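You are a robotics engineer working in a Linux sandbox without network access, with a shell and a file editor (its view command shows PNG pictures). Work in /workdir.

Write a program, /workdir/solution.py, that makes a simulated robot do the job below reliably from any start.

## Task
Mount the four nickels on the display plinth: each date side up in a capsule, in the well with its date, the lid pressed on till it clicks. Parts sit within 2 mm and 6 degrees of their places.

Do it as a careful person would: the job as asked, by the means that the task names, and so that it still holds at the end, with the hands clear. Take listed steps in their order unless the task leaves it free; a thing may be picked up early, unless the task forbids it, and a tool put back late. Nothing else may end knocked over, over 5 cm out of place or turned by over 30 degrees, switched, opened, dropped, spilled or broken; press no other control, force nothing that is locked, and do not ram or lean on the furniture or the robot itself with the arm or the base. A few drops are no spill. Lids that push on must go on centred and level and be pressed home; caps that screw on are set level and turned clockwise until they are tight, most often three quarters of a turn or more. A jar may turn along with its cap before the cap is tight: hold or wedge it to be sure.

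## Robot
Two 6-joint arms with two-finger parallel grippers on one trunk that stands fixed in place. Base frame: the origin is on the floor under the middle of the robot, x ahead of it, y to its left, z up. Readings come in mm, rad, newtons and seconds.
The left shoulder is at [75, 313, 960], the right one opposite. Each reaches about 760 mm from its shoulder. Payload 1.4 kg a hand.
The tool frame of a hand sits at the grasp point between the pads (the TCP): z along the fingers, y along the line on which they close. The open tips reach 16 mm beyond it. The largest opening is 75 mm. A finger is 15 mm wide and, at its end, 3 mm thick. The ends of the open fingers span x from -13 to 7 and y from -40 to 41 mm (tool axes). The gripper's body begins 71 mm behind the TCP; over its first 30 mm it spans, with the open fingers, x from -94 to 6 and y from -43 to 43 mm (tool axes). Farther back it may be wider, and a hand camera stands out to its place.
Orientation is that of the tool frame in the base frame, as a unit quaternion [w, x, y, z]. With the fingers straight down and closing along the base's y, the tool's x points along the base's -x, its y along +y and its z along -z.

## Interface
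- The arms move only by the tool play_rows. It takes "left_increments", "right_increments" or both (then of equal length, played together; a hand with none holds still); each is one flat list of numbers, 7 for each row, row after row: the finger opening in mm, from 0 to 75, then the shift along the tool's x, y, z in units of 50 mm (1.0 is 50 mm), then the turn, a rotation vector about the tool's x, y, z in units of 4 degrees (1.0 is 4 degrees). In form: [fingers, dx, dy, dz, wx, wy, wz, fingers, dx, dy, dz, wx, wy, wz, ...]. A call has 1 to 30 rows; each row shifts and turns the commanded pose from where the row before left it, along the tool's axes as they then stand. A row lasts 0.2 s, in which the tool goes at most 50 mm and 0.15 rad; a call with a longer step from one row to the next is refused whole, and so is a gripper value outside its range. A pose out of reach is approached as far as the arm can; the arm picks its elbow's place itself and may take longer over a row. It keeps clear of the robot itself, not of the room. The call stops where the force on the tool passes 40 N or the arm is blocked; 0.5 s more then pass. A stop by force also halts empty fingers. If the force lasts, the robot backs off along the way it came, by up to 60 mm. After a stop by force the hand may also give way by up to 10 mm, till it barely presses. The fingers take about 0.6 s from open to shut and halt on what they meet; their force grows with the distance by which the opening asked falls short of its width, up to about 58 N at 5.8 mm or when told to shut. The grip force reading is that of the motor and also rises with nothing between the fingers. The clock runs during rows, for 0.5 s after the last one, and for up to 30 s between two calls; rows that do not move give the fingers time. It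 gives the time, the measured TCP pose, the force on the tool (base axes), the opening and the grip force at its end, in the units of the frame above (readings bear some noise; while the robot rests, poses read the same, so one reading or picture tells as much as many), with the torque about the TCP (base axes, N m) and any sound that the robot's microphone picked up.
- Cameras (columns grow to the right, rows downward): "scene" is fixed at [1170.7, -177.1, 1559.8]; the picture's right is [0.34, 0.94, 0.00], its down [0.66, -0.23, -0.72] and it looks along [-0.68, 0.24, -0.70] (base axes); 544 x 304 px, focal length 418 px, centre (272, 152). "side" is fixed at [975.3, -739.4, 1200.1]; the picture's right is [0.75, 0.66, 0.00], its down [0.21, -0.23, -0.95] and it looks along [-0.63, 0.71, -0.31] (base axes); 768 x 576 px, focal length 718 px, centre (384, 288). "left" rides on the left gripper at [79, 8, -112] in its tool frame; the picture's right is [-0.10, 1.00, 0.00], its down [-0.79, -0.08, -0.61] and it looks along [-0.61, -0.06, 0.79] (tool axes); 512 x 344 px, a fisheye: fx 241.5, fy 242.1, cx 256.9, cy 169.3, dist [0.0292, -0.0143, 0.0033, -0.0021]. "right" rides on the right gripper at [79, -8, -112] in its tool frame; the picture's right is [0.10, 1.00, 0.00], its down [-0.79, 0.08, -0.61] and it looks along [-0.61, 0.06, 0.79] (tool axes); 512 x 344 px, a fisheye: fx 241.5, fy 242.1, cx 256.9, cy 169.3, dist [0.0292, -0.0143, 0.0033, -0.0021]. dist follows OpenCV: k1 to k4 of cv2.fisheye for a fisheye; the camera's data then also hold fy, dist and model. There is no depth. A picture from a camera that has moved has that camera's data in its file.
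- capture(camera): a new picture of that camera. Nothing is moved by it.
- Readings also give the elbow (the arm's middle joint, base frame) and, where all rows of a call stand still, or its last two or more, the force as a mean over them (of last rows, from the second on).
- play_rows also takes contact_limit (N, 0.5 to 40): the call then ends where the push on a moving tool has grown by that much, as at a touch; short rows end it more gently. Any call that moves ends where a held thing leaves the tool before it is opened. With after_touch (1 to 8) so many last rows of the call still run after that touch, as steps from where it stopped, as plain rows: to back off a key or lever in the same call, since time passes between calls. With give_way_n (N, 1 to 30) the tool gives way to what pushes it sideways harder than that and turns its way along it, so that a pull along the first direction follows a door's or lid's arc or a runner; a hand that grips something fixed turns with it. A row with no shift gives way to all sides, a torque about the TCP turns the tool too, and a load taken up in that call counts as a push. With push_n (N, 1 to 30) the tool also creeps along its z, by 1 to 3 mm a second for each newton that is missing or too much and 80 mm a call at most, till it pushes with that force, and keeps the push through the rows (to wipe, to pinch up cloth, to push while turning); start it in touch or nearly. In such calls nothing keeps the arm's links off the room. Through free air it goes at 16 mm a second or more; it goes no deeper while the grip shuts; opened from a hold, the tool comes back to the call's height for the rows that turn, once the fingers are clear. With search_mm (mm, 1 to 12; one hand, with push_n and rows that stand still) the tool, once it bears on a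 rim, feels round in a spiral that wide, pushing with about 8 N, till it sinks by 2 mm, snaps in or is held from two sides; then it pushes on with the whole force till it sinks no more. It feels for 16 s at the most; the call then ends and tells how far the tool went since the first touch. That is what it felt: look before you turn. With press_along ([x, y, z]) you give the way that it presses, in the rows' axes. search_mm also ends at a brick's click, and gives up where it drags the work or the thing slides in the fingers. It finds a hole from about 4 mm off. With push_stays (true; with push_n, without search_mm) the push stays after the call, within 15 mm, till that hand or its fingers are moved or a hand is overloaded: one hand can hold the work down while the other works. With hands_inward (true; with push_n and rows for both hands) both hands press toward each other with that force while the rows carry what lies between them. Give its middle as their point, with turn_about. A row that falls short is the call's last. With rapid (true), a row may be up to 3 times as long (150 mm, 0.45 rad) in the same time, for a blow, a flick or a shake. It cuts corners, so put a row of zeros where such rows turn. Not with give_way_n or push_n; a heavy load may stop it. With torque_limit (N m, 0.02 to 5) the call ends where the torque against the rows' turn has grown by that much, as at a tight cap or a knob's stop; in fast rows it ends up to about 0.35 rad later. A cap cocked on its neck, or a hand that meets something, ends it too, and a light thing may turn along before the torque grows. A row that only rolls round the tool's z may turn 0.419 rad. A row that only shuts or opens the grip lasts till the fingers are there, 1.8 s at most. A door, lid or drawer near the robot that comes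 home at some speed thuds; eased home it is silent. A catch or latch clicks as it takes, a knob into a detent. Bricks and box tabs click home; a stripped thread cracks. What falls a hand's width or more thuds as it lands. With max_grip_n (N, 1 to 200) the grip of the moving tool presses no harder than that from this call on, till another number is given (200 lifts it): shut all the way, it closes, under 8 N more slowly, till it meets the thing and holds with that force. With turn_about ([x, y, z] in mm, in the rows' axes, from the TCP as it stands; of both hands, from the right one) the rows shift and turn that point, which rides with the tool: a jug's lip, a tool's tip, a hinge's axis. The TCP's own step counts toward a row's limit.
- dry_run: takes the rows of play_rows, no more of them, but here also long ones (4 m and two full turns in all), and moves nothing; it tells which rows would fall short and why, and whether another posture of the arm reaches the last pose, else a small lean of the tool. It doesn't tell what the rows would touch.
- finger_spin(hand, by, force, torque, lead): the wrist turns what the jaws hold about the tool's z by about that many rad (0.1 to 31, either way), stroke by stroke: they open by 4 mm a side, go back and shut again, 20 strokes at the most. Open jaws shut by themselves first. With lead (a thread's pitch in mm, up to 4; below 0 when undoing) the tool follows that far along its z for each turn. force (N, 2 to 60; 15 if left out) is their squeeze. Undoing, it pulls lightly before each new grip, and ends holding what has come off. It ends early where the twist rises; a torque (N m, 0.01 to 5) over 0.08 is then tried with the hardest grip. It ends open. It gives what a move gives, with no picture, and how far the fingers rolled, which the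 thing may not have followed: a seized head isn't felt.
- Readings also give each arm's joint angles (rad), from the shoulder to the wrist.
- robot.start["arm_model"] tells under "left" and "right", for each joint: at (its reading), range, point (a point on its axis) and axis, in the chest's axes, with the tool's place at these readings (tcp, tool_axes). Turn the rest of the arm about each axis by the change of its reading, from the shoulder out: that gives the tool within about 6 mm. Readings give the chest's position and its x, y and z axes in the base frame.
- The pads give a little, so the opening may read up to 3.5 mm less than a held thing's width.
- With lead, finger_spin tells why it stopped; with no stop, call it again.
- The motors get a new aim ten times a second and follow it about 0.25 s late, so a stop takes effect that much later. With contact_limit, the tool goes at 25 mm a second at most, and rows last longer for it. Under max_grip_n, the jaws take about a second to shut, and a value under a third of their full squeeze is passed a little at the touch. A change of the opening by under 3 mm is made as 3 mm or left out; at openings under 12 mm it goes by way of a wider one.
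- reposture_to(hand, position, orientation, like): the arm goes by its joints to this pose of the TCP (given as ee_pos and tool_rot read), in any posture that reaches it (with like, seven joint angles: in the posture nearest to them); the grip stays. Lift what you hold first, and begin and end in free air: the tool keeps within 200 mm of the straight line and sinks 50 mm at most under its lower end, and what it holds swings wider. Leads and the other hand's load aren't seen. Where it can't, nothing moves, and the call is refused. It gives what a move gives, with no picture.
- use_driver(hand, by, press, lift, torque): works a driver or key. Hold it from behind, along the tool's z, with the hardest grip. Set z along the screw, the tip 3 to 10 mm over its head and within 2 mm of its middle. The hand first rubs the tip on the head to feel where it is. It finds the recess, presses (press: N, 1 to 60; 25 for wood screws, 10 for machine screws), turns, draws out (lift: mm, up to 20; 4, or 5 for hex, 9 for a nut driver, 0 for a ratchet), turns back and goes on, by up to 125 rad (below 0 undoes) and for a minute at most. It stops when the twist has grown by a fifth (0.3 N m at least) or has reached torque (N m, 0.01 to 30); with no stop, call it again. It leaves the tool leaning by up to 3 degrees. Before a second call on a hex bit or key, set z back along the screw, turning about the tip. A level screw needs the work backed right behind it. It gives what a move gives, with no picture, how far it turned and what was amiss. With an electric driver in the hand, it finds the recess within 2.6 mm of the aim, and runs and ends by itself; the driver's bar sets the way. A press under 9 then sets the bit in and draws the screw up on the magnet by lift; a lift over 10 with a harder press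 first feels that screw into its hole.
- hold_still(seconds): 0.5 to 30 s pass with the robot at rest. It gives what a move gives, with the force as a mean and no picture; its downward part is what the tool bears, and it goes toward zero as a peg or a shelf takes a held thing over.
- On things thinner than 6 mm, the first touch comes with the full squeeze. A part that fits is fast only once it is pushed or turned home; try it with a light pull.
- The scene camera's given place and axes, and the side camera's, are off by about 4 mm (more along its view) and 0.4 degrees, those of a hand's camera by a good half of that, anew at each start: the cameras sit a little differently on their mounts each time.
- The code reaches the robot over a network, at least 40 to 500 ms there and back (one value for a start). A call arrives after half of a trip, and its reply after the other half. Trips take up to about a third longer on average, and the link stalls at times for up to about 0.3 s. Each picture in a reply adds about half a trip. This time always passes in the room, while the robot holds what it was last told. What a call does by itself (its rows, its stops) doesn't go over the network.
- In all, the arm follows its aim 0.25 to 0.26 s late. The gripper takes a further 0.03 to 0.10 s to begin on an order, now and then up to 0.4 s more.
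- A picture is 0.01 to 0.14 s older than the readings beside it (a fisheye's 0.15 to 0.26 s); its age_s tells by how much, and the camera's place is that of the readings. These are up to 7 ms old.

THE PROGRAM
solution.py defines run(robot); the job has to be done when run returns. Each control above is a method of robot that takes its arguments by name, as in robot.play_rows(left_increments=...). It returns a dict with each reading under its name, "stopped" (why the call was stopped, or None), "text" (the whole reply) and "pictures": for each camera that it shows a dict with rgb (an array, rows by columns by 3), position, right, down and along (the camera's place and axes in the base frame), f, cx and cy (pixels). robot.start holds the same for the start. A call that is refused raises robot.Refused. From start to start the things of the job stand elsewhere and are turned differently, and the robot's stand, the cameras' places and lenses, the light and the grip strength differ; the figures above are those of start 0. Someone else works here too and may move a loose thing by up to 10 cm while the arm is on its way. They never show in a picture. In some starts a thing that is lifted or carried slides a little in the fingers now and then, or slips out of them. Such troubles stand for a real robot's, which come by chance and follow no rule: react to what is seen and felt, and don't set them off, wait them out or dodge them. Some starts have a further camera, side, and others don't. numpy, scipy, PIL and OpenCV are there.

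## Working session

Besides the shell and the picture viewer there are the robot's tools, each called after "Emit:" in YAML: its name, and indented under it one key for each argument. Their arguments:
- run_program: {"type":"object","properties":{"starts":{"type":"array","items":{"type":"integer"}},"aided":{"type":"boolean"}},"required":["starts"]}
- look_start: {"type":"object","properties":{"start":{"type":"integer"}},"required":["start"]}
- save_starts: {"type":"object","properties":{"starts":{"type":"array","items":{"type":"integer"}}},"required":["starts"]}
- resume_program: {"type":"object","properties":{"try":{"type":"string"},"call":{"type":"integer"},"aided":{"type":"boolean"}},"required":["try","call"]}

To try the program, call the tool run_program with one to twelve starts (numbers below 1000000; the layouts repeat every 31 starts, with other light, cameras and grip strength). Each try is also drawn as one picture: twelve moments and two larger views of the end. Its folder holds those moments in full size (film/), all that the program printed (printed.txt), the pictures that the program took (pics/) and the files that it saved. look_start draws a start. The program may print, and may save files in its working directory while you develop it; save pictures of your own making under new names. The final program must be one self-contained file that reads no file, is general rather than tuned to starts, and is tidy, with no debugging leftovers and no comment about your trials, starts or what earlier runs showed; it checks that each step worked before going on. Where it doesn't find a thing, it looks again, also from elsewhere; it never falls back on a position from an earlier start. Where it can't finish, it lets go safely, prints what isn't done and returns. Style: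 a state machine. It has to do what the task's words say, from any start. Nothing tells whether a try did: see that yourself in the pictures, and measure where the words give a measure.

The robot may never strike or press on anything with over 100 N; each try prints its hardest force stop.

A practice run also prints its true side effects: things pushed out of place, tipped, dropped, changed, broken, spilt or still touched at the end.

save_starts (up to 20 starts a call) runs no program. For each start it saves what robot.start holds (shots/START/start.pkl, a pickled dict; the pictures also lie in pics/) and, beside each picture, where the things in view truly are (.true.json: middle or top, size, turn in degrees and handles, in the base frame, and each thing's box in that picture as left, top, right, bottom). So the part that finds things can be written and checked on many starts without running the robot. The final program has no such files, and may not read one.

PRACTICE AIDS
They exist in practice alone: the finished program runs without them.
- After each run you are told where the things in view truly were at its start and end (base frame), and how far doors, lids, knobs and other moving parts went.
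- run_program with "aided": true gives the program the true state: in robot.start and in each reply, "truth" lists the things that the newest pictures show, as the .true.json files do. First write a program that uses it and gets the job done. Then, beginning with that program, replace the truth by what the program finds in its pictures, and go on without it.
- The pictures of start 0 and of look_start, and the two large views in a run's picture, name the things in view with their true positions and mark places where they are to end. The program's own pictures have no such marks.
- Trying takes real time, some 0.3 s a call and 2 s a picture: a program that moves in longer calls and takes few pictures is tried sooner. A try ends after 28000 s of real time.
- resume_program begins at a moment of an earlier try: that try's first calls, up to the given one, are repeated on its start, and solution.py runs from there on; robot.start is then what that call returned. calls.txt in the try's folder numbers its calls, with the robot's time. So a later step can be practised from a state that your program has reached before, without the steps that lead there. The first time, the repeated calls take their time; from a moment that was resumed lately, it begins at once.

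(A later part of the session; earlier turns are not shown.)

```bash
cd /workdir; cat src/a_geom.py src/c_things.py src/d_chain.py src/e_arm.py
```

```text
"""Mount four nickels on the display plinth: capsule, coin and lid for each dated well."""
import itertools

import cv2
import numpy as np
from scipy import fft, ndimage
from scipy.spatial.transform import Rotation

# ------------------------------------------------------------------ geometry (mm, rad)

UP = np.array([0.0, 0.0, 1.0])
TABLE_HEIGHT = 760.0


def frame(position=(0, 0, 0), turn=(0, 0, 0)):
    """A 4x4 pose from a position and a rotation vector or matrix."""
    pose = np.eye(4)
    pose[:3, :3] = turn if np.ndim(turn) == 2 else Rotation.from_rotvec(turn).as_matrix()
    pose[:3, 3] = position
    return pose


def inverse(pose):
    return frame(-pose[:3, 3] @ pose[:3, :3], pose[:3, :3].T)


def transform(pose, points):
    return np.asarray(points, float) @ pose[:3, :3].T + pose[:3, 3]


def turn_of(pose):
    return Rotation.from_matrix(pose[:3, :3]).as_rotvec()


def difference(goal, pose):
    """Shift and turn, in the outer frame, that take pose to goal."""
    return np.r_[goal[:3, 3] - pose[:3, 3], turn_of(goal @ inverse(pose))]


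def heading(vector):
    return np.arctan2(vector[1], vector[0])


def wrap(angle):
    return (angle + np.pi) % (2 * np.pi) - np.pi


def length(vector):
    return float(np.linalg.norm(vector))


def level(x, y, yaw):
    """A pose on the table."""
    return frame((x, y, TABLE_HEIGHT), yaw * UP)


def flat(pose):
    return np.array([pose[0, 3], pose[1, 3], heading(pose[:, 0])])


# ------------------------------------------------------------------ the things of the job
# A board's frame lies under its middle on the table, x along its length. A part's place is the middle of its underside.

RED, BLUE, YELLOW, BLUISH = (1, 0, 0), (0, 0, 1), (0.7, 0.7, -1.4), (-1, -0.3, 1.3)
LIGHT, DARK, ANY = (0.33, 0.34, 0.33), (-0.33, -0.34, -0.33), (0, 0, 0)
ROW = [np.array([x, 12.0, 0.0]) for x in (-75, -25, 25, 75)]      # wells, and the coins' pedestals
SQUARE = [np.array([x, y, 0.0]) for x in (-28, 28) for y in (-30, 30)]
PLINTH_TOP, WELL_RADIUS, WELL_DEPTH, BOARD_TOP, PEDESTAL_TOP = 18.0, 15.9, 2.1, 8.0, 19.0


class Kind:
    """Sizes of a part.

    grip is the height of the fingertips over its underside, hollow how far it sinks over a narrow support; waits and
    ends are the heights of its underside on its board and in a well, released that of the fingertips as they let it
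    go; snug is how far from its seat it may be seen when it is surely in.
    """

    def __init__(self, name, radius, height, grip, hollow, waits, released, ends, snug, rings, looks):
        self.name, self.radius, self.height, self.grip, self.hollow = name, radius, height, grip, hollow
        self.waits, self.released, self.ends, self.snug = waits, released, ends, snug
        self.edges, *self.looks = (np.vstack([circle((0, 0, z), r, contrast, 2 + k) for k, (r, z, contrast) in enumerate(look)])
                                   for look in [rings, *looks])
        self.gape = 2 * radius + 11

    def __reduce__(self):  # DEV
        return self.name.upper()  # DEV

    def hull(self):
        return np.vstack([circle((0, 0, z), self.radius + 0.5, ANY, 0, count=16)[:, :3] for z in (0, self.height)])


CAPSULE = Kind("capsule", radius=15.5, height=6, grip=1.8, hollow=0, waits=17, released=19.3, ends=15.5, snug=1.3,
               rings=[(10.95, 5, LIGHT), (14.2, 6, DARK)], looks=[[(10.7, 5, LIGHT), (14.2, 6, DARK)]])
COIN = Kind("coin", radius=10.6, height=2, grip=-1, hollow=0, waits=19, released=22.2, ends=18, snug=0.7,
            rings=[(10.6, 2, ANY)], looks=[[(10.6, 2, contrast)] for contrast in (LIGHT, DARK, YELLOW, BLUISH)])
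LID = Kind("lid", radius=17.3, height=4, grip=-0.7, hollow=3, waits=19, released=20, ends=18.5, snug=1.7,
           rings=[(17.6, 2.5, BLUE)], looks=[[(17.6, 2.5, BLUE), (14.4, 4, DARK)]])
BLURRED_CAPSULE = np.vstack([circle((0, 0, 4.5), 9.3, LIGHT, 2), circle((0, 0, 4.5), 16, DARK, 3)])


class Part:
    def __init__(self, kind, board, place):
        self.kind, self.board, self.place = kind, board, np.array(place, float)
        self.rubs = 0

    def position(self):
        return transform(self.board.pose, self.place)

    def lay(self, board, place):
        self.board, self.place = board, np.array(place, float)
        board.parts.append(self)

    def edges(self, from_afar):
        """Its outlines in the frame of its board."""
        return (BLURRED_CAPSULE if from_afar and self.kind is CAPSULE else self.kind.edges)[::2] + np.r_[self.place, np.zeros(8)]


class Board:
    def __init__(self, name):
        self.name, self.pose, self.parts = name, None, []
        self.size = np.array({"plinth": (210, 80), "coin": (200, 62)}.get(name, (100, 110)))
        label = {"plinth": (0, -36, PLINTH_TOP), "coin": (0, -31.7, BOARD_TOP + 0.6)}.get(name)
        self.labels = [seat + label for seat in ROW] if label else []
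        self.dates = [(0.0, None)] * len(self.labels)       # the sharpest picture of each label
        for kind, seats in ((COIN, ROW), (CAPSULE, SQUARE), (LID, SQUARE)):
            if kind.name == name:
                self.parts = [Part(kind, self, seat + kind.waits * UP) for seat in seats]

    def hull(self):
        return [(x * self.size[0] / 2, y * self.size[1] / 2, z) for x in (-1, 1) for y in (-1, 1) for z in (0, 22)]

    def gap(self, points):
        """How far points lie beside the board."""
        return np.linalg.norm(np.maximum(np.abs(transform(inverse(self.pose), points)[..., :2]) - self.size / 2, 0), axis=-1)

    def parts_at(self, seat):
        return [part for part in self.parts if length((part.place - seat)[:2]) < 25]

    def edges(self, from_afar=False):
        """What shows of the board, with the parts that it now carries."""
        if self.name == "plinth":
            edges = [rectangle(label, 44, 18, RED, 0) for label in self.labels]
            top = rectangle(PLINTH_TOP * UP, 206.3, 76.2, BLUISH, 3)[::2]
            edges.append(top[top[:, 1] > -37])
            for seat in ROW:
                there = [part for part in self.parts_at(seat) if part.kind is not COIN]
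                if there:
                    edges.append(there[-1].edges(from_afar))
                else:
                    edges.append(circle(seat + PLINTH_TOP * UP, WELL_RADIUS, RED, 1, 1))
                    edges.append(circle(seat + (PLINTH_TOP - WELL_DEPTH) * UP, WELL_RADIUS, RED, 2, -1))
            return np.vstack(edges)
        edges = [rectangle(BOARD_TOP * UP, *self.size, YELLOW, 0)]
        if self.name == "coin":
            labels = np.vstack([rectangle(label, 44.7, 18, BLUE, 1) for label in self.labels])
            edges = [labels[labels[:, 1] > -28], edges[0][edges[0][:, 1] > -7]]
        own = [part for part in self.parts if part.kind.name == self.name and not (from_afar and part.kind is COIN)]
        return np.vstack(edges + [part.edges(from_afar) for part in own])


# ------------------------------------------------------------------ kinematics

JOINTS = [0, 1, 3, 4, 5, 6]     # of the seven readings: base, shoulder, elbow, wrist pitch, wrist yaw, roll
STRAIGHTEST_ELBOW = 0.25


def tool_turn(yaw, tilt):
    """Tool axes with the closing line level; a positive tilt leans the fingers toward yaw, away from the camera."""
    return Rotation.from_euler("ZY", [yaw, -tilt]).as_matrix() @ np.diag([-1.0, 1.0, -1.0])


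class Chain:
    def __init__(self, model, chest):
        self.zero = np.array(model["at"])[JOINTS]
        self.limits = np.array(model["range"])[JOINTS]
        self.points = transform(chest, model["point"])[JOINTS]
        axes = np.array(model["axis"])[JOINTS] @ chest[:3, :3].T
        self.axes = axes / np.linalg.norm(axes, axis=1)[:, None]
        self.tool = chest @ frame(model["tcp"], Rotation.from_matrix(np.array(model["tool_axes"]).T).as_matrix())

    def forward(self, joints, point=(0, 0, 0)):
        """Pose of a point of the tool, and its Jacobian."""
        link, axes, points = np.eye(4), [], []
        turns = Rotation.from_rotvec(self.axes * (joints - self.zero)[:, None]).as_matrix()
        for axis, origin, turn in zip(self.axes, self.points, turns):
            axes.append(link[:3, :3] @ axis)
            points.append(transform(link, origin))
            link = link @ frame(origin - turn @ origin, turn)
        pose = link @ self.tool @ frame(point)
        return pose, np.vstack([np.cross(axes, pose[:3, 3] - points).T, np.transpose(axes)])

    def allows(self, joints, margin):
        return bool(np.all((joints > self.limits[:, 0] + margin) & (joints < self.limits[:, 1] - margin)))

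    def solve(self, goal, joints, point=(0, 0, 0), roll=None):
        """Joints for a pose of a point of the tool, or None. With roll, that joint is set and the yaw left free."""
        joints, scale = np.array(joints, float), np.array([1, 1, 1, 300, 300, 300])
        for _ in range(40):
            pose, jacobian = self.forward(joints, point)
            error = difference(goal, pose)
            if roll is not None:
                error[3:] = np.cross(pose[:3, :3] @ goal[2, :3], UP)
                error[5], jacobian[5] = roll - joints[5], np.eye(6)[5]
            error, jacobian = error * scale, jacobian * scale[:, None]
            if np.abs(error).max() < 0.002:
                return joints
            step = np.linalg.solve(jacobian.T @ jacobian + np.eye(6), jacobian.T @ error)
            joints = joints + step * min(1, 0.3 / np.abs(step).max())
            joints[2] = max(joints[2], STRAIGHTEST_ELBOW)
        return None


# ------------------------------------------------------------------ one arm

RESERVE = 12.0      # of the reach, for what the camera may yet correct
EASY_ELBOW = 0.6    # any straighter, the arm begins to sway
FRICTION = np.array([4.5, 14.0, 7.5, 10.5, 9.5, 10.0]) * 1e-3     # how far a joint trails its aim
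DETOUR = np.array([5.0, 2.0, 6.0, 6.0, 10.0, 10.0]) * 1e-3
JOINT_PACE = np.array([0.1, 0.07, 0.09, 0.12, 0.15, 0.15])        # in one row
STIFFNESS = np.array([80.0, 80.0, 80.0, 10.0, 10.0, 10.0]) * 1e3  # N mm per rad
FINGER_BACK = np.array([(6.2, 0.5, 13.7), (6.2, 2.3, 13.7), (6.9, 7.1, -14.2), (6.1, 21.7, -47.3)])
FINGER_PAD = np.array([(-33.4, 0, -27.3), (-20.1, 0, -2.3), (-8.3, 0, 11.7)])
FINGER_HULLS = [np.vstack([FINGER_BACK[:3], FINGER_PAD[1:]]),
                np.vstack([FINGER_BACK[2:], FINGER_PAD[:2], [(6, 24, -56), (4, 22, -72), (-45, 0, -72)]])]
BODY_HULL = [(x, y, z) for x, z in ((2, -72), (-12, -58), (2, -100), (-5, -135)) for y in (-41, 41)]


class Trouble(Exception):
    """A step did not work out."""


class Stance:
    """A way to hold the tool. Its tip is the corner of the fingers' ends that then lies lowest."""

    def __init__(self, tilt_degrees, roll):
        self.tilt, self.roll = np.radians(tilt_degrees), roll
        self.tip = np.array([np.clip(tilt_degrees, -7.0, 6.3), 0, 15.3])
        self.level = tool_turn(0, self.tilt).T

    def __reduce__(self):  # DEV
        return ([k for k, v in globals().items() if v is self] + [(Stance, (np.degrees(self.tilt), self.roll))])[0]  # DEV


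UPRIGHT = Stance(0, 0.0)
OVERHEAD = Stance(-26, 2.0)     # reaches far and looks down on the fingertips; more tilt brings the gripper's heel too low
PUSHING = Stance(38, 0.0)       # reaches farther; more tilt brings the camera too low


def finger_edges(opening):
    parts = []
    for side in (-1, 1):
        for corners in (FINGER_BACK, FINGER_PAD):
            parts.append(polyline(((corners + (0, opening / 2, 0)) * (1, side, 1))[::-side], (-1, 0, 0), 0, 1.5, 0.4))
    return np.vstack(parts)


class Arm:
    """Joint-level control. The true joints are taken to be the read ones plus a bias that the camera measures."""

    def __init__(self, robot, hand):
        self.robot, self.hand, self.reading = robot, hand, robot.start
        self.side = 1 if hand == "left" else -1
        chest = frame(self.reading["chest position"], np.transpose(self.reading["chest axes"]))
        self.chain = Chain(robot.start["arm_model"][hand], chest)
        self.base = self.chain.points[0]
        self.bias, self.trim = np.zeros(6), np.zeros(3)
        self.held, self.held_at = None, None
        self.stance, self.tip = UPRIGHT, UPRIGHT.tip
        self.other_lean, self.sure = (np.zeros(6), np.zeros(3)), False
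        self.opening, self.clicked, self.adrift = 75.0, False, False
        self.aim, self.command = self.joints(), self.read_pose()
        self.mount = self.given_mount = inverse(self.read_pose()) @ View(self.reading["pictures"][hand]).pose
        self.reach = self.reach_in(OVERHEAD)

    def read(self, name):
        return self.reading[f"{self.hand}_{name}"]

    def read_pose(self):
        w, *xyz = self.read("tool_rot")
        return frame(self.read("ee_pos"), Rotation.from_quat([*xyz, w]).as_matrix())

    def joints(self):
        """The read joints, sharpened by the tool position, which is read more finely."""
        joints = np.array(self.read("joint angles"))[JOINTS]
        pose, jacobian = self.chain.forward(joints)
        miss = self.read_pose()[:3, 3] - pose[:3, 3]
        return joints + np.linalg.lstsq(np.vstack([jacobian[:3], 200 * np.eye(6)]), np.r_[miss, np.zeros(6)])[0]

    def now(self):
        return self.joints() + self.bias

    def use(self, stance):
        """Changes the stance. Leaning the other way loads the wrist the other way, with a bias of its own."""
        if (stance.tilt > 0) != (self.stance.tilt > 0):
            self.other_lean, (self.bias, self.trim) = (self.bias, self.trim), self.other_lean
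            self.sure = False
        self.stance, self.tip = stance, stance.tip

    def pose(self, point=None):
        return self.chain.forward(self.now(), self.tip if point is None else point)[0]

    def camera(self, wrist=(0, 0)):
        return self.chain.forward(self.now() + np.r_[0, 0, 0, wrist, 0])[0] @ self.mount

    def solve(self, position, stance, point=None):
        """True joints that put the tip, or another point of the tool, at position; None where out of reach."""
        roll = -self.side * stance.roll + self.bias[5]
        guess = [-heading(position - self.base), 0.8, 1.2, 1.0, np.pi / 2, roll]
        goal = frame(position, tool_turn(0, stance.tilt))
        joints = self.chain.solve(goal, guess, stance.tip if point is None else point, roll)
        return joints if joints is not None and self.chain.allows(joints - self.bias, 0.04) else None

    def reach_in(self, stance):
        """How far from its base the arm can work in a stance."""
        near, far = 450.0, 700.0
        for _ in range(8):
            radius = (near + far) / 2
            spot = (self.base[0] + radius, self.base[1], TABLE_HEIGHT + 15)
            near, far = (near, radius) if self.solve(np.array(spot), stance) is None else (radius, far)
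        return near - RESERVE

    def spare(self, position):
        return self.reach - length((position - self.base)[:2])

    def toward(self, position, radius):
        """The point nearest to position within radius of the arm's base."""
        away = (position - self.base) * (1, 1, 0)
        return position - away * max(0, 1 - radius / length(away))

    def manages(self, joints):
        """Whether true joints leave the arm some room to give way."""
        return joints is not None and self.chain.allows(joints - self.bias, 0.2) and joints[2] > 0.45

    def stance_for(self, position, yaw, tilt_degrees):
        """The stance that gives the tool this yaw and tilt with its tip at position; None where out of reach."""
        guess = [-heading(position - self.base), 0.8, 1.2, 1.0, np.pi / 2, 0]
        goal = frame(position, tool_turn(yaw, np.radians(tilt_degrees)))
        joints = self.chain.solve(goal, guess, Stance(tilt_degrees, 0).tip)
        if not self.manages(joints):
            return None
        return Stance(tilt_degrees, -self.side * (joints - self.bias)[5])

    def joints_for(self, position, point=None):
        joints = self.solve(position, self.stance, point)
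        if joints is None:
            raise Trouble(f"the {self.hand} arm does not reach {position.round()}")
        return joints

    def joints_near(self, position, elbow=EASY_ELBOW):
        """Joints for position or, where the elbow would be too straight, for the first point toward the base where it is not."""
        for radius in np.arange(min(length((position - self.base)[:2]), 690), 200, -4):
            joints = self.solve(self.toward(position, radius), self.stance)
            if joints is not None and (joints - self.bias)[2] >= elbow:
                return joints
        return self.joints_for(position)

    def play(self, aims, **options):
        """One row for each set of joint aims. Rows are rounded as the robot rounds them, so that no error adds up."""
        for first in range(0, len(aims), 30):
            rows, command = [], self.command
            for aim in aims[first:first + 30]:
                step = inverse(command) @ self.chain.forward(aim)[0]
                shift, turn = step[:3, 3].round(1), np.degrees(turn_of(step)).round(2)
                command = command @ frame(shift, np.radians(turn))
                rows += [self.opening, *shift / 50, *turn / 4]
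            self.reading = self.robot.play_rows(**{f"{self.hand}_increments": [float(v) for v in rows]}, **options)
            self.aim, self.command = aim, command
            trace("play", self)  # DEV
            self.listen(self.reading)
            if self.reading["stopped"]:
                self.aim, self.command, self.adrift = self.joints(), self.read_pose(), True
                raise Trouble(self.reading["stopped"])

    def listen(self, reply):
        self.clicked |= any(sound in reply.get("text", "").partition("heard")[2] for sound in ("snap", "click"))

    def realign(self):
        """After a stop the robot's commanded pose is known only roughly; this sets it anew. Needs free air."""
        if not self.adrift:
            return
        pose = self.chain.forward(self.aim)[0]
        *xyz, w = Rotation.from_matrix(pose[:3, :3]).as_quat().tolist()
        self.reading = self.robot.reposture_to(hand=self.hand, position=pose[:3, 3].tolist(), orientation=[w, *xyz],
                                               like=np.insert(self.aim, 2, 0).tolist())
        self.command, self.adrift = pose, False
        trace("reposture", self)  # DEV

    def ramp(self, aims, pace):
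        """Rows from the present aim through the given ones, at most pace mm each."""
        rows, last = [], self.aim
        for aim in aims:
            gap = difference(self.chain.forward(aim)[0], self.chain.forward(last)[0])
            count = int(max(length(gap[:3]) / pace, length(gap[3:]) / 0.11, np.abs((aim - last) / JOINT_PACE).max())) + 1
            rows += list(np.linspace(last, aim, count + 1)[1:])
            last = aim
        return rows

    def move(self, *stops, pace=30, **options):
        """Goes through true joint positions, to within some millimetres, easing in and out."""
        rows = np.array([self.aim] + self.ramp([joints - self.bias for joints in stops], pace))
        self.play(list(ndimage.uniform_filter1d(np.pad(rows, ((0, 2), (0, 0)), "edge"), 3, 0, mode="nearest")), **options)

    def travel(self, position, height):
        """Rises to height and swings round the arm's base to above position, or as near to it as it reaches."""
        start, end = (self.toward(spot, self.reach - 10 if self.stance is OVERHEAD else np.inf) - self.base
                      for spot in (self.pose()[:3, 3], position))
        stops = []
        for share in np.linspace(0, 1, int(length((end - start)[:2]) / 60) + 2):
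            radius = (1 - share) * length(start[:2]) + share * length(end[:2])
            angle = heading(start) + share * wrap(heading(end) - heading(start))
            stops.append(self.joints_near(np.r_[self.base[:2] + radius * np.array([np.cos(angle), np.sin(angle)]), height]))
        self.move(*stops, pace=25)

    def rise(self, height):
        """Goes straight up to height; the aim leads each joint by its friction, or the hand would drift aside."""
        climb = abs(height - self.pose()[2, 3])
        elbow = min(EASY_ELBOW, self.joints()[2] + 0.004 * (climb - 30))
        start, goal = self.now(), self.joints_near(np.r_[self.pose()[:2, 3], height], elbow)
        lead = FRICTION * np.clip((goal - start) / FRICTION, -1, 1)
        start, end = start - self.bias + lead, goal - self.bias + lead
        self.play(self.ramp(np.linspace(start, end, int(climb / 9) + 3), 14) + [end, end - lead])

    def settle(self, position, point=None):
        """Comes straight down onto a place, after a small detour that makes every joint arrive from the same side.

        The last row takes back the lead over the friction, under which the arm would creep on.
        """
        way = np.array([1, -1, -1, 1, self.side, self.side])
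        above, goal = (self.joints_for(position + self.trim + rise * UP, point) - self.bias - way * FRICTION for rise in (5, 0))
        detour = above + way * (2 * FRICTION + DETOUR)
        self.play(self.ramp([detour], 12) + [*np.linspace(detour, above, 4), *np.linspace(above, goal, 5)[1:],
                                             goal, goal, goal + way * FRICTION])

    def exert(self, joints, force, torque=(0, 0, 0)):
        """The aim that holds the arm at true joints while its tip exerts a force and a torque."""
        load = self.chain.forward(joints, self.tip)[1].T @ np.r_[force, torque] / STIFFNESS
        return joints - self.bias + load + FRICTION * np.clip(load / FRICTION, -1, 1)

    def touch(self, position, force):
        """Lays the fingertips on what lies at about position, with a light force."""
        aim = self.exert(self.joints_for(position), -force * UP)
        self.play(self.ramp([aim], 6) + [aim])

    def grip(self, opening, **options):
        self.opening = float(opening)
        self.play([self.aim], **options)

    def grips(self, kind):
        return abs(self.read("opening") + 1 - 2 * kind.radius) < 2.5

    def held_height(self):
        """Of the held part's underside over the tip."""
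        return (self.stance.level.T @ (self.held_at - self.tip))[2]

    def picture(self):
        reply = self.robot.capture(camera=self.hand)
        trace("picture", self, reply)  # DEV
        self.listen(reply)
        return View(reply["pictures"][self.hand])

    def view(self):
        """A picture with the gripper masked, taken at rest so that the last readings hold for it."""
        view = self.picture()
        for _ in range(2):
            if length((view.pose @ inverse(self.given_mount) - self.read_pose())[:3, 3]) > 1.5:
                say("  restless")  # DEV
                self.play([self.aim] * 3)
                view = self.picture()
        for hull in self.gripper():
            view.hide(transform(inverse(self.mount), hull))
        return view

    def gripper(self):
        """Convex pieces of the gripper, in the tool's frame."""
        return [(hull + (0, self.read("opening") / 2, 0)) * (1, side, 1) for hull in FINGER_HULLS for side in (-1, 1)] + [BODY_HULL]

    def limbs(self):
        """Convex pieces that hold the whole arm, in the base frame."""
        tool, cube = self.pose((0, 0, 0)), np.array([*itertools.product((-1, 1), repeat=3)])
        spine = [self.base, self.read("elbow"), transform(tool, (-44, 0, -240)), transform(tool, (-44, 0, -100))]
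        links = [np.vstack([start + 35 * cube, end + 35 * cube]) for start, end in zip(spine, spine[1:])]
        return links + [transform(tool, hull) for hull in self.gripper() + [(0, 0, -85) + cube * (90, 40, 25)]]

    def calibrate(self):
        """How well the outline of the fingers shows at three openings, and where the camera sits according to it."""
        shots = []
        for opening in (20, 45, 75):
            self.opening = opening
            self.play([self.aim] * 3)
            shots.append((self.picture(), finger_edges(self.read("opening")), inverse(self.mount)))
        self.given_mount = inverse(self.read_pose()) @ shots[-1][0].pose
        fit = Fit(shots, [4, 4, 4, 1e-4, 1e-4, 1e-4], (12, 9, 6, 4, 3, 2, 2))
        trace("calibrate", self, fit)  # DEV
        return fit.share, inverse(fit.motion) @ self.mount
```

```bash
cd /workdir; cat src/b_vision.py src/f_world.py
```

```text
# ------------------------------------------------------------------ vision
# An edge model is an array with one row for each point of an outline: place (3), tangent (3, counter-
# clockwise from above), colour weights (3, higher inside; all zero: any step), side (+1: seen only where the outline faces
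# the camera, -1: only where it faces away) and group (outlines that share one blur allowance).

GROUPS = 5


def outline(points, tangents, contrast, group, side=0):
    return np.c_[points, tangents, np.tile([*contrast, side, group], (len(points), 1))]


def polyline(corners, contrast, group, spacing=2.5, inset=1.5):
    parts = []
    for start, end in zip(np.array(corners[:-1], float), np.array(corners[1:], float)):
        span = length(end - start)
        along = np.linspace(inset, span - inset, max(2, int(span / spacing)))
        tangent = (end - start) / span
        parts.append(outline(start + along[:, None] * tangent, np.tile(tangent, (len(along), 1)), contrast, group))
    return np.vstack(parts)


def rectangle(centre, width, depth, contrast, group):
    signs = [(1, 1), (-1, 1), (-1, -1), (1, -1), (1, 1)]
    return polyline([np.add(centre, (a * width / 2, b * depth / 2, 0)) for a, b in signs], contrast, group)


def circle(centre, radius, contrast, group, side=0, count=48):
    angle = np.arange(count) * 2 * np.pi / count
    outward = np.c_[np.cos(angle), np.sin(angle), np.zeros(count)]
    return outline(centre + radius * outward, np.cross(UP, outward), contrast, group, side)


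class View:
    """A picture with its lens, its given pose and a mask of the pixels that show nothing of use."""

    def __init__(self, picture):
        self.lens = picture
        self.pose = frame(picture["position"], Rotation.from_matrix(
            np.array([picture["right"], picture["down"], picture["along"]]).T).as_matrix())
        self.rgb = cv2.GaussianBlur(picture["rgb"].astype(np.float32), (0, 0), 0.7)
        self.hidden = cv2.dilate((cv2.blur(self.rgb.max(2), (5, 5)) < 4).astype(np.uint8), np.ones((9, 9)))

    def project(self, points):
        """Pixels of points given in the camera's frame."""
        lens = self.lens
        if "dist" in lens:
            radius = np.hypot(points[..., 0], points[..., 1]) + 1e-9
            angle = np.minimum(np.arctan2(radius, points[..., 2]), 1.4)
            scale = angle * np.polyval([*lens["dist"][::-1], 1], angle ** 2) / radius
        else:
            scale = 1 / np.maximum(points[..., 2], 1.0)
        focal = np.array([lens["f"], lens.get("fy", lens["f"])])
        return points[..., :2] * scale[..., None] * focal + [lens["cx"] - 0.5, lens["cy"] - 0.5]

    def sample(self, pixels):
        return cv2.remap(self.rgb, pixels.astype(np.float32), None, cv2.INTER_LINEAR, borderMode=cv2.BORDER_REPLICATE)

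    def shows(self, pixels):
        rows, columns = self.hidden.shape
        inside = (pixels > 3).all(-1) & (pixels < [columns - 4, rows - 4]).all(-1)
        index = np.where(inside[..., None], pixels, 0).round().astype(int)
        return inside & (self.hidden[index[..., 1], index[..., 0]] == 0)

    def hide(self, points, margin=3):
        """Masks the hull of points given in the camera's frame."""
        hull = cv2.convexHull(self.project(points).round().astype(np.int32))
        cv2.fillConvexPoly(self.hidden, hull, 1)
        cv2.polylines(self.hidden, [hull], True, 1, max(1, 2 * margin))

    def find_edges(self, model, to_camera, reach):
        """Looks across each model edge, up to reach pixels away, for the step in colour that it makes."""
        place, tangent, contrast = model[:, :3], model[:, 3:6], model[:, 6:9]
        pixels = self.project(transform(to_camera, place))
        along = self.project(transform(to_camera, place + 0.1 * tangent)) - pixels
        outward = along[:, ::-1] * [-1, 1] / (np.linalg.norm(along, axis=1)[:, None] + 1e-9)
        facing = ((inverse(to_camera)[:3, 3] - place) * np.cross(tangent, UP)).sum(1)
        visible = self.shows(pixels) & (facing * model[:, 9] >= 0)
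        offsets = np.arange(-reach - 1, reach + 1.01, 0.5)
        profile = self.sample(pixels[:, None] + offsets[:, None] * outward[:, None])
        step = profile[:, :-2] - profile[:, 2:]
        step = np.where(contrast.any(1)[:, None], (step * contrast[:, None]).sum(2), np.sqrt((step ** 2).mean(2)))
        before, middle, after, offsets = step[:, :-2], step[:, 1:-1], step[:, 2:], offsets[2:-2]
        merit = np.where((middle >= before) & (middle > after), middle, 0) * np.exp(-0.5 * (offsets / reach) ** 2)
        best = np.arange(len(model)), merit.argmax(1)
        bend = np.minimum(before[best] - 2 * middle[best] + after[best], -1e-6)
        offset = offsets[best[1]] + np.clip(0.25 * (before[best] - after[best]) / bend, -0.5, 0.5)
        strength = np.where(visible & (merit[best] > 2.5), np.minimum(middle[best] / 15, 1), 0)
        return pixels + offset[:, None] * outward, outward, strength, visible


class Fit:
    """The rigid motion of a model that lays its edges best on one or more pictures.

    shots holds (view, model, model-to-camera pose); spread is how far the model may be off (three shifts,
    three turns about pivot); reaches are the widths in pixels of the successive edge searches.
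    """

    def __init__(self, shots, spread, reaches, pivot=(0, 0, 0)):
        self.pivot, self.spread = np.array(pivot, float), np.array(spread, float)
        state = np.zeros(6 + GROUPS)
        for reach in reaches:
            found = [view.find_edges(model, pose @ self.motion_of(state), reach) for view, model, pose in shots]
            strength, visible = (np.concatenate([edges[k] for edges in found]) for k in (2, 3))
            prior = 1 / np.r_[self.spread, np.full(GROUPS, 0.4 / reach)] ** 2
            misses = self.misses(shots, found, state)
            slope = np.array([self.misses(shots, found, state + 1e-4 * unit) - misses
                              for unit in np.eye(len(state))]).T / 1e-4
            for _ in range(5):
                weight = strength / (1 + (misses / max(0.35, 0.2 * reach)) ** 2)
                change = -np.linalg.solve(slope.T @ (slope * weight[:, None]) + np.diag(prior),
                                          slope.T @ (weight * misses) + prior * state)
                state, misses = state + change, misses + slope @ change
        self.state, self.motion = state, self.motion_of(state)
        self.agreeing = (np.abs(misses) < 0.7) & (strength > 0)
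        self.count = int(self.agreeing.sum())
        self.share = self.count / max(1, visible.sum())
        self.found, self.residual = found, misses  # DEV

    def motion_of(self, state):
        return frame(self.pivot + state[:3], state[3:6]) @ frame(-self.pivot)

    def misses(self, shots, found, state):
        motion = self.motion_of(state)
        return np.concatenate([
            ((view.project(transform(pose @ motion, model[:, :3])) - edges[0]) * edges[1]).sum(1)
            + state[6 + model[:, 10].astype(int)] for (view, model, pose), edges in zip(shots, found)])


def search(view, camera, model, centre, span, yaws, cell):
    """The score and the best level pose of a model within span of centre; an edge that fails to show counts against."""
    size = fft.next_fast_len(int(2 * (span + np.abs(model[:, :2]).max() + 20) / cell))
    axis = (np.arange(2 * size) - size) * cell / 2
    x, y = np.meshgrid(axis, axis, indexing="ij")
    layers = []
    for group in np.unique(model[:, 10]):
        edges = model[model[:, 10] == group]
        ground = np.stack([x, y, np.full_like(x, edges[:, 2].mean())], -1) + centre
        pixels = view.project(transform(inverse(camera), ground))
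        shade = cv2.GaussianBlur(view.sample(pixels) @ edges[0, 6:9].astype(np.float32), (0, 0), 1.6)[::2, ::2]
        fall_x, fall_y = np.gradient(-shade)
        shown = view.shows(pixels[::2, ::2])
        fall = (fall_x + 1j * fall_y) * shown
        layers.append((fft.fft2((fall / (np.abs(fall) + 6)).astype(np.complex64)), edges, 1))
    layers.append((fft.fft2(shown.astype(np.complex64)), model, 0))
    allowed = np.hypot(x, y)[::2, ::2] <= span
    best = (-np.inf, None)
    for yaw in yaws:
        total = 0
        for spectrum, edges, directed in layers:
            place = (edges[:, 0] + 1j * edges[:, 1]) * np.exp(1j * yaw) / cell
            kernel = np.zeros((size, size), np.complex64)
            np.add.at(kernel, (place.real.round().astype(int), place.imag.round().astype(int)),
                      (edges[:, 4] - 1j * edges[:, 3]) * np.exp(1j * yaw) if directed else -0.2)
            total = total + spectrum * np.conj(fft.fft2(kernel))
        score = np.where(allowed, fft.ifft2(total).real, -len(model)) / len(model)
        i, j = np.unravel_index(score.argmax(), score.shape)
        if score[i, j] > best[0]:
            best = (float(score[i, j]), frame(np.add(centre, (axis[2 * i], axis[2 * j], 0)), yaw * UP))
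    return best


# ------------------------------------------------------------------ keeping track of boards and parts

def find_boards(view, camera, boards, others):
    """Searches a picture for boards one after another; gives the score and the pose of each."""
    unmasked, found = view.hidden.copy(), {}
    for board in others:
        view.hide(transform(inverse(camera) @ board.pose, board.hull()), 1)
    for board in boards:
        yaws = np.radians(np.arange(0, 360, 4))
        if not board.labels and len(board.parts) == len(SQUARE):
            yaws = yaws[:45]
        found[board] = search(view, camera, board.edges(from_afar=True), (520, 0, TABLE_HEIGHT), 450, yaws, 3.5)
        view.hide(transform(inverse(camera) @ found[board][1], board.hull()), 1)
    view.hidden = unmasked
    return found


def follow(view, board, pose, span, turn):
    """The pose of a board that a fixed camera sees within span and turn degrees of pose; None if it does not show."""
    yaws = flat(pose)[2] + np.radians(np.arange(-turn, turn + 1, 2))
    pose = search(view, view.pose, board.edges(from_afar=True), pose[:3, 3], span, yaws, 3.0)[1]
    fit = Fit([(view, board.edges(), inverse(view.pose) @ pose)], [5, 5, 1e-3, 1e-5, 1e-5, 0.05], (4, 3, 2, 2))
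    say("  follow", board.name, fit.count, fit.share)  # DEV
    return level(*flat(pose @ fit.motion)) if fit.count > 70 and fit.share > 0.6 else None


def new_spots(before, then, view, now, way):
    """Small spots in a fixed camera's picture that an earlier one lacks, the strongest and nearest to a way first.

    then and now hold the hulls of the known things in both pictures; what has moved between them is left aside.
    """
    view = View(view.lens)
    for thing in {*then, *now}:
        hulls = [things[thing] for things in (then, now) if thing in things]
        if len(hulls) == 1 or np.abs(hulls[0] - hulls[1]).max() > 8:
            for hull in hulls:
                view.hide(transform(inverse(view.pose), hull), 3)
    ground = np.stack(np.meshgrid(np.arange(320, 800, 3.0), np.arange(-600, 600, 3.0), TABLE_HEIGHT + 6, indexing="ij"), -1)[:, :, 0]
    pixels = view.project(transform(inverse(view.pose), ground))
    change = np.log((view.sample(pixels) + 25) / (before.sample(pixels) + 25))
    change -= ndimage.median_filter(change[::3, ::3], (9, 9, 1)).repeat(3, 0).repeat(3, 1)[:len(change), :change.shape[1]]
    strength = cv2.GaussianBlur(np.linalg.norm(cv2.GaussianBlur(change, (0, 0), 1), axis=2) * view.shows(pixels), (0, 0), 2.5)
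    peaks = (strength == ndimage.maximum_filter(strength, 13)) & (strength > 3 * np.median(strength[view.shows(pixels)]))
    distance = np.linalg.norm(ground[peaks][:, None, :2] - way[:, :2], axis=2).min(1)
    merit = strength[peaks] / (1 + (distance / 150) ** 2)
    say("SPOTS", np.median(strength[view.shows(pixels)]) * 100, *np.c_[ground[peaks][:, :2], strength[peaks] * 100][np.argsort(-merit)[:4]].round())  # DEV
    return ground[peaks][np.argsort(-merit)[:4]]


def fit_board(arm, board, view, guesses, rough):
    """The best fit of a board to a hand's picture from some guesses, and its pose in the camera's frame."""
    spread, reaches = ([8, 8, 8, 0.03, 0.03, 0.05], (9, 7, 5, 3, 2, 2)) if rough else ([2, 2, 2, 0.01, 0.01, 0.01], (5, 3, 2, 2))
    fits = [(Fit([(view, board.edges(), guess)], spread, reaches, transform(inverse(arm.mount @ guess), arm.tip)), guess)
            for guess in guesses]
    fit, guess = max(fits, key=lambda found: found[0].count * found[0].share)
    return fit, guess @ fit.motion


def locate(arm, board, view, span=0, turn=15):
    """Fits the board in a hand's picture, and corrects the arm's bias and the board's pose to agree with it.

    With a span, the board is first searched for that far from its last pose and turned by up to turn degrees.
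    """
    def guess(camera):
        yaws = flat(board.pose)[2] + np.radians(np.arange(-turn, turn + 1, 3))
        return inverse(camera) @ search(view, camera, board.edges(from_afar=True), board.pose[:3, 3], span, yaws, 3.0)[1]

    expected = inverse(arm.camera()) @ board.pose
    if span:
        fit, seen = fit_board(arm, board, view, [guess(arm.camera()), expected], True)
        if fit.share < 0.8 and not arm.sure and turn < 45:
            wrists = np.radians([*itertools.product(range(-9, 13, 3), (-4, 0, 4))])
            fit, seen = fit_board(arm, board, view, [guess(arm.camera(wrist)) for wrist in wrists], True)
        if board.labels:
            fit, seen = fit_board(arm, board, view, [seen @ frame(k * (ROW[1] - ROW[0])) for k in range(-2, 3)], True)
    else:
        fit, seen = fit_board(arm, board, view, [expected], False)
    trace("locate", arm, board, fit)  # DEV
    tip = inverse(arm.mount @ seen) @ frame(arm.tip)
    surprise = difference(board.pose @ tip, arm.pose())
    moved = (length(surprise[:2]) > 30 or abs(surprise[5]) > 0.17) if arm.sure else length(surprise[:2]) > 55
    say("  surprise", surprise[:3], np.degrees(surprise[3:]), moved) if span else 0  # DEV
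    if fit.count < (70 if moved else 30) or fit.share < (0.7 if moved or span and fit.count < 60 else 0.5):
        return False
    looseness = 20 if moved else 0.3 if arm.stance.tilt > 0 else 1
    weights = np.r_[np.array([1, 1, 1, 2, 2, 2.5]) * (0.015 if span else 0.005), np.array([5, 5, 0.01]) * looseness]
    for _ in range(4):
        pose, jacobian = arm.chain.forward(arm.now(), arm.tip)
        lever = np.cross(UP, pose[:3, 3] - board.pose[:3, 3])
        slope = np.c_[jacobian, -np.eye(6)[:, :2], -np.r_[lever, UP]]
        change = weights * (np.linalg.pinv(slope * weights) @ difference(board.pose @ tip, pose))
        arm.bias = arm.bias + change[:6]
        board.pose = level(*flat(board.pose) + change[6:])
    arm.sure = True
    return True


def note_dates(arm, board, view):
    """Keeps a flattened picture, free of shading, of each label that shows wholly and sharper than before."""
    grid = np.stack(np.meshgrid(np.arange(-20.5, 20.6, 0.25), np.arange(7.5, -7.6, -0.25), 0), -1)[:, :, 0]
    for k, label in enumerate(board.labels):
        pixels = view.project(transform(inverse(arm.camera()) @ board.pose, grid + label))
        scale = np.linalg.svd([(pixels[0, -1] - pixels[0, 0]) / 41, (pixels[-1, 0] - pixels[0, 0]) / 15])[1][1]
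        if scale > board.dates[k][0] and view.shows(pixels).all():
            shade = view.sample(pixels).mean(2)
            shade /= cv2.GaussianBlur(cv2.dilate(shade, np.ones((15, 15))), (0, 0), 8)
            board.dates[k] = (scale, shade - cv2.GaussianBlur(shade, (0, 0), 6))


def pair_dates(plinth, coin_board):
    """For each well the number of the coin label that looks like its own, and the lead over the next best pairing."""
    if any(patch is None for _, patch in plinth.dates + coin_board.dates):
        return None, 0
    likeness = np.array([[cv2.matchTemplate(coin, well[6:-6, 8:-8], cv2.TM_CCOEFF_NORMED).max()
                          for _, coin in coin_board.dates] for _, well in plinth.dates])
    wells = range(len(ROW))
    ranked = sorted((likeness[wells, order].sum(), order) for order in itertools.permutations(wells))
    say("DATES", ranked[-1][1], ranked[-1][0] - ranked[-2][0], likeness[wells, ranked[-1][1]], np.array([s for s, _ in plinth.dates + coin_board.dates]))  # DEV
    return ranked[-1][1], ranked[-1][0] - ranked[-2][0]


def sight(arm, part, view):
    """Refines a part's place on its board; tells whether it is there. The height of a stray part follows from its size."""
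    to_camera = inverse(arm.camera()) @ part.board.pose @ frame(part.place)
    spread = [3, 3, 8, 0.1, 0.1, 1e-5] if part.board.name == "table" else [3, 3, 1e-3, 1e-5, 1e-5, 1e-5]
    fit = Fit([(view, part.kind.edges, to_camera)], spread, (5, 3, 2, 2))
    trace("sight", arm, part, fit)  # DEV
    if fit.count < 0.4 * len(part.kind.edges) or fit.share < 0.55 or not -7 < part.place[2] + fit.state[2] < 32:
        return False
    part.place = part.place + fit.state[:3]
    return True


def scan(arm, part, view, span):
    """Searches for a part within span of its place, and takes it to be where it is found; tells whether it is."""
    camera, place, centre = arm.camera(), part.place, part.position()
    for _ in range(3):
        score, pose = max((search(view, camera, look, centre, span, [0], 1.5) for look in part.kind.looks), key=lambda found: found[0])
        part.place = transform(inverse(part.board.pose), pose[:3, 3])
        say("  scan", score, part.place)  # DEV
        if score > 0.15 and sight(arm, part, view):
            return True
        view.hide(transform(inverse(camera) @ pose, part.kind.hull()), 0)
    part.place = place
    return False


def looks_empty(arm, capsule, view):
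    """The floor of a capsule is plain, which no coin is."""
    floor = np.vstack([circle((0, 0, 4), radius, ANY, 0, count=int(8 * radius))[:, :3] for radius in np.arange(1, 7.6, 0.5)])
    pixels = view.project(transform(inverse(arm.camera()) @ capsule.board.pose, floor + capsule.place))
    shade = view.sample(pixels[None])[0, view.shows(pixels)].mean(1)
    say("  floor", len(shade) / len(floor), shade.std() / shade.mean() if len(shade) else 0)  # DEV
    return len(shade) > len(floor) / 2 and shade.std() < 0.065 * shade.mean()


def sight_held(arm, view):
    """Refines where the held part sits between the fingers; tells whether it is there."""
    to_camera = inverse(arm.mount) @ frame(arm.held_at, arm.stance.level)
    fit = Fit([(view, arm.held.kind.edges, to_camera)], [3, 0.5, 1e-3, 1e-5, 1e-5, 1e-5], (5, 3, 2, 2))
    trace("held", arm, arm.held, fit)  # DEV
    if fit.count < 12 or fit.share < 0.55:
        return False
    arm.held_at = arm.held_at + arm.stance.level @ fit.state[:3]
    return True
```

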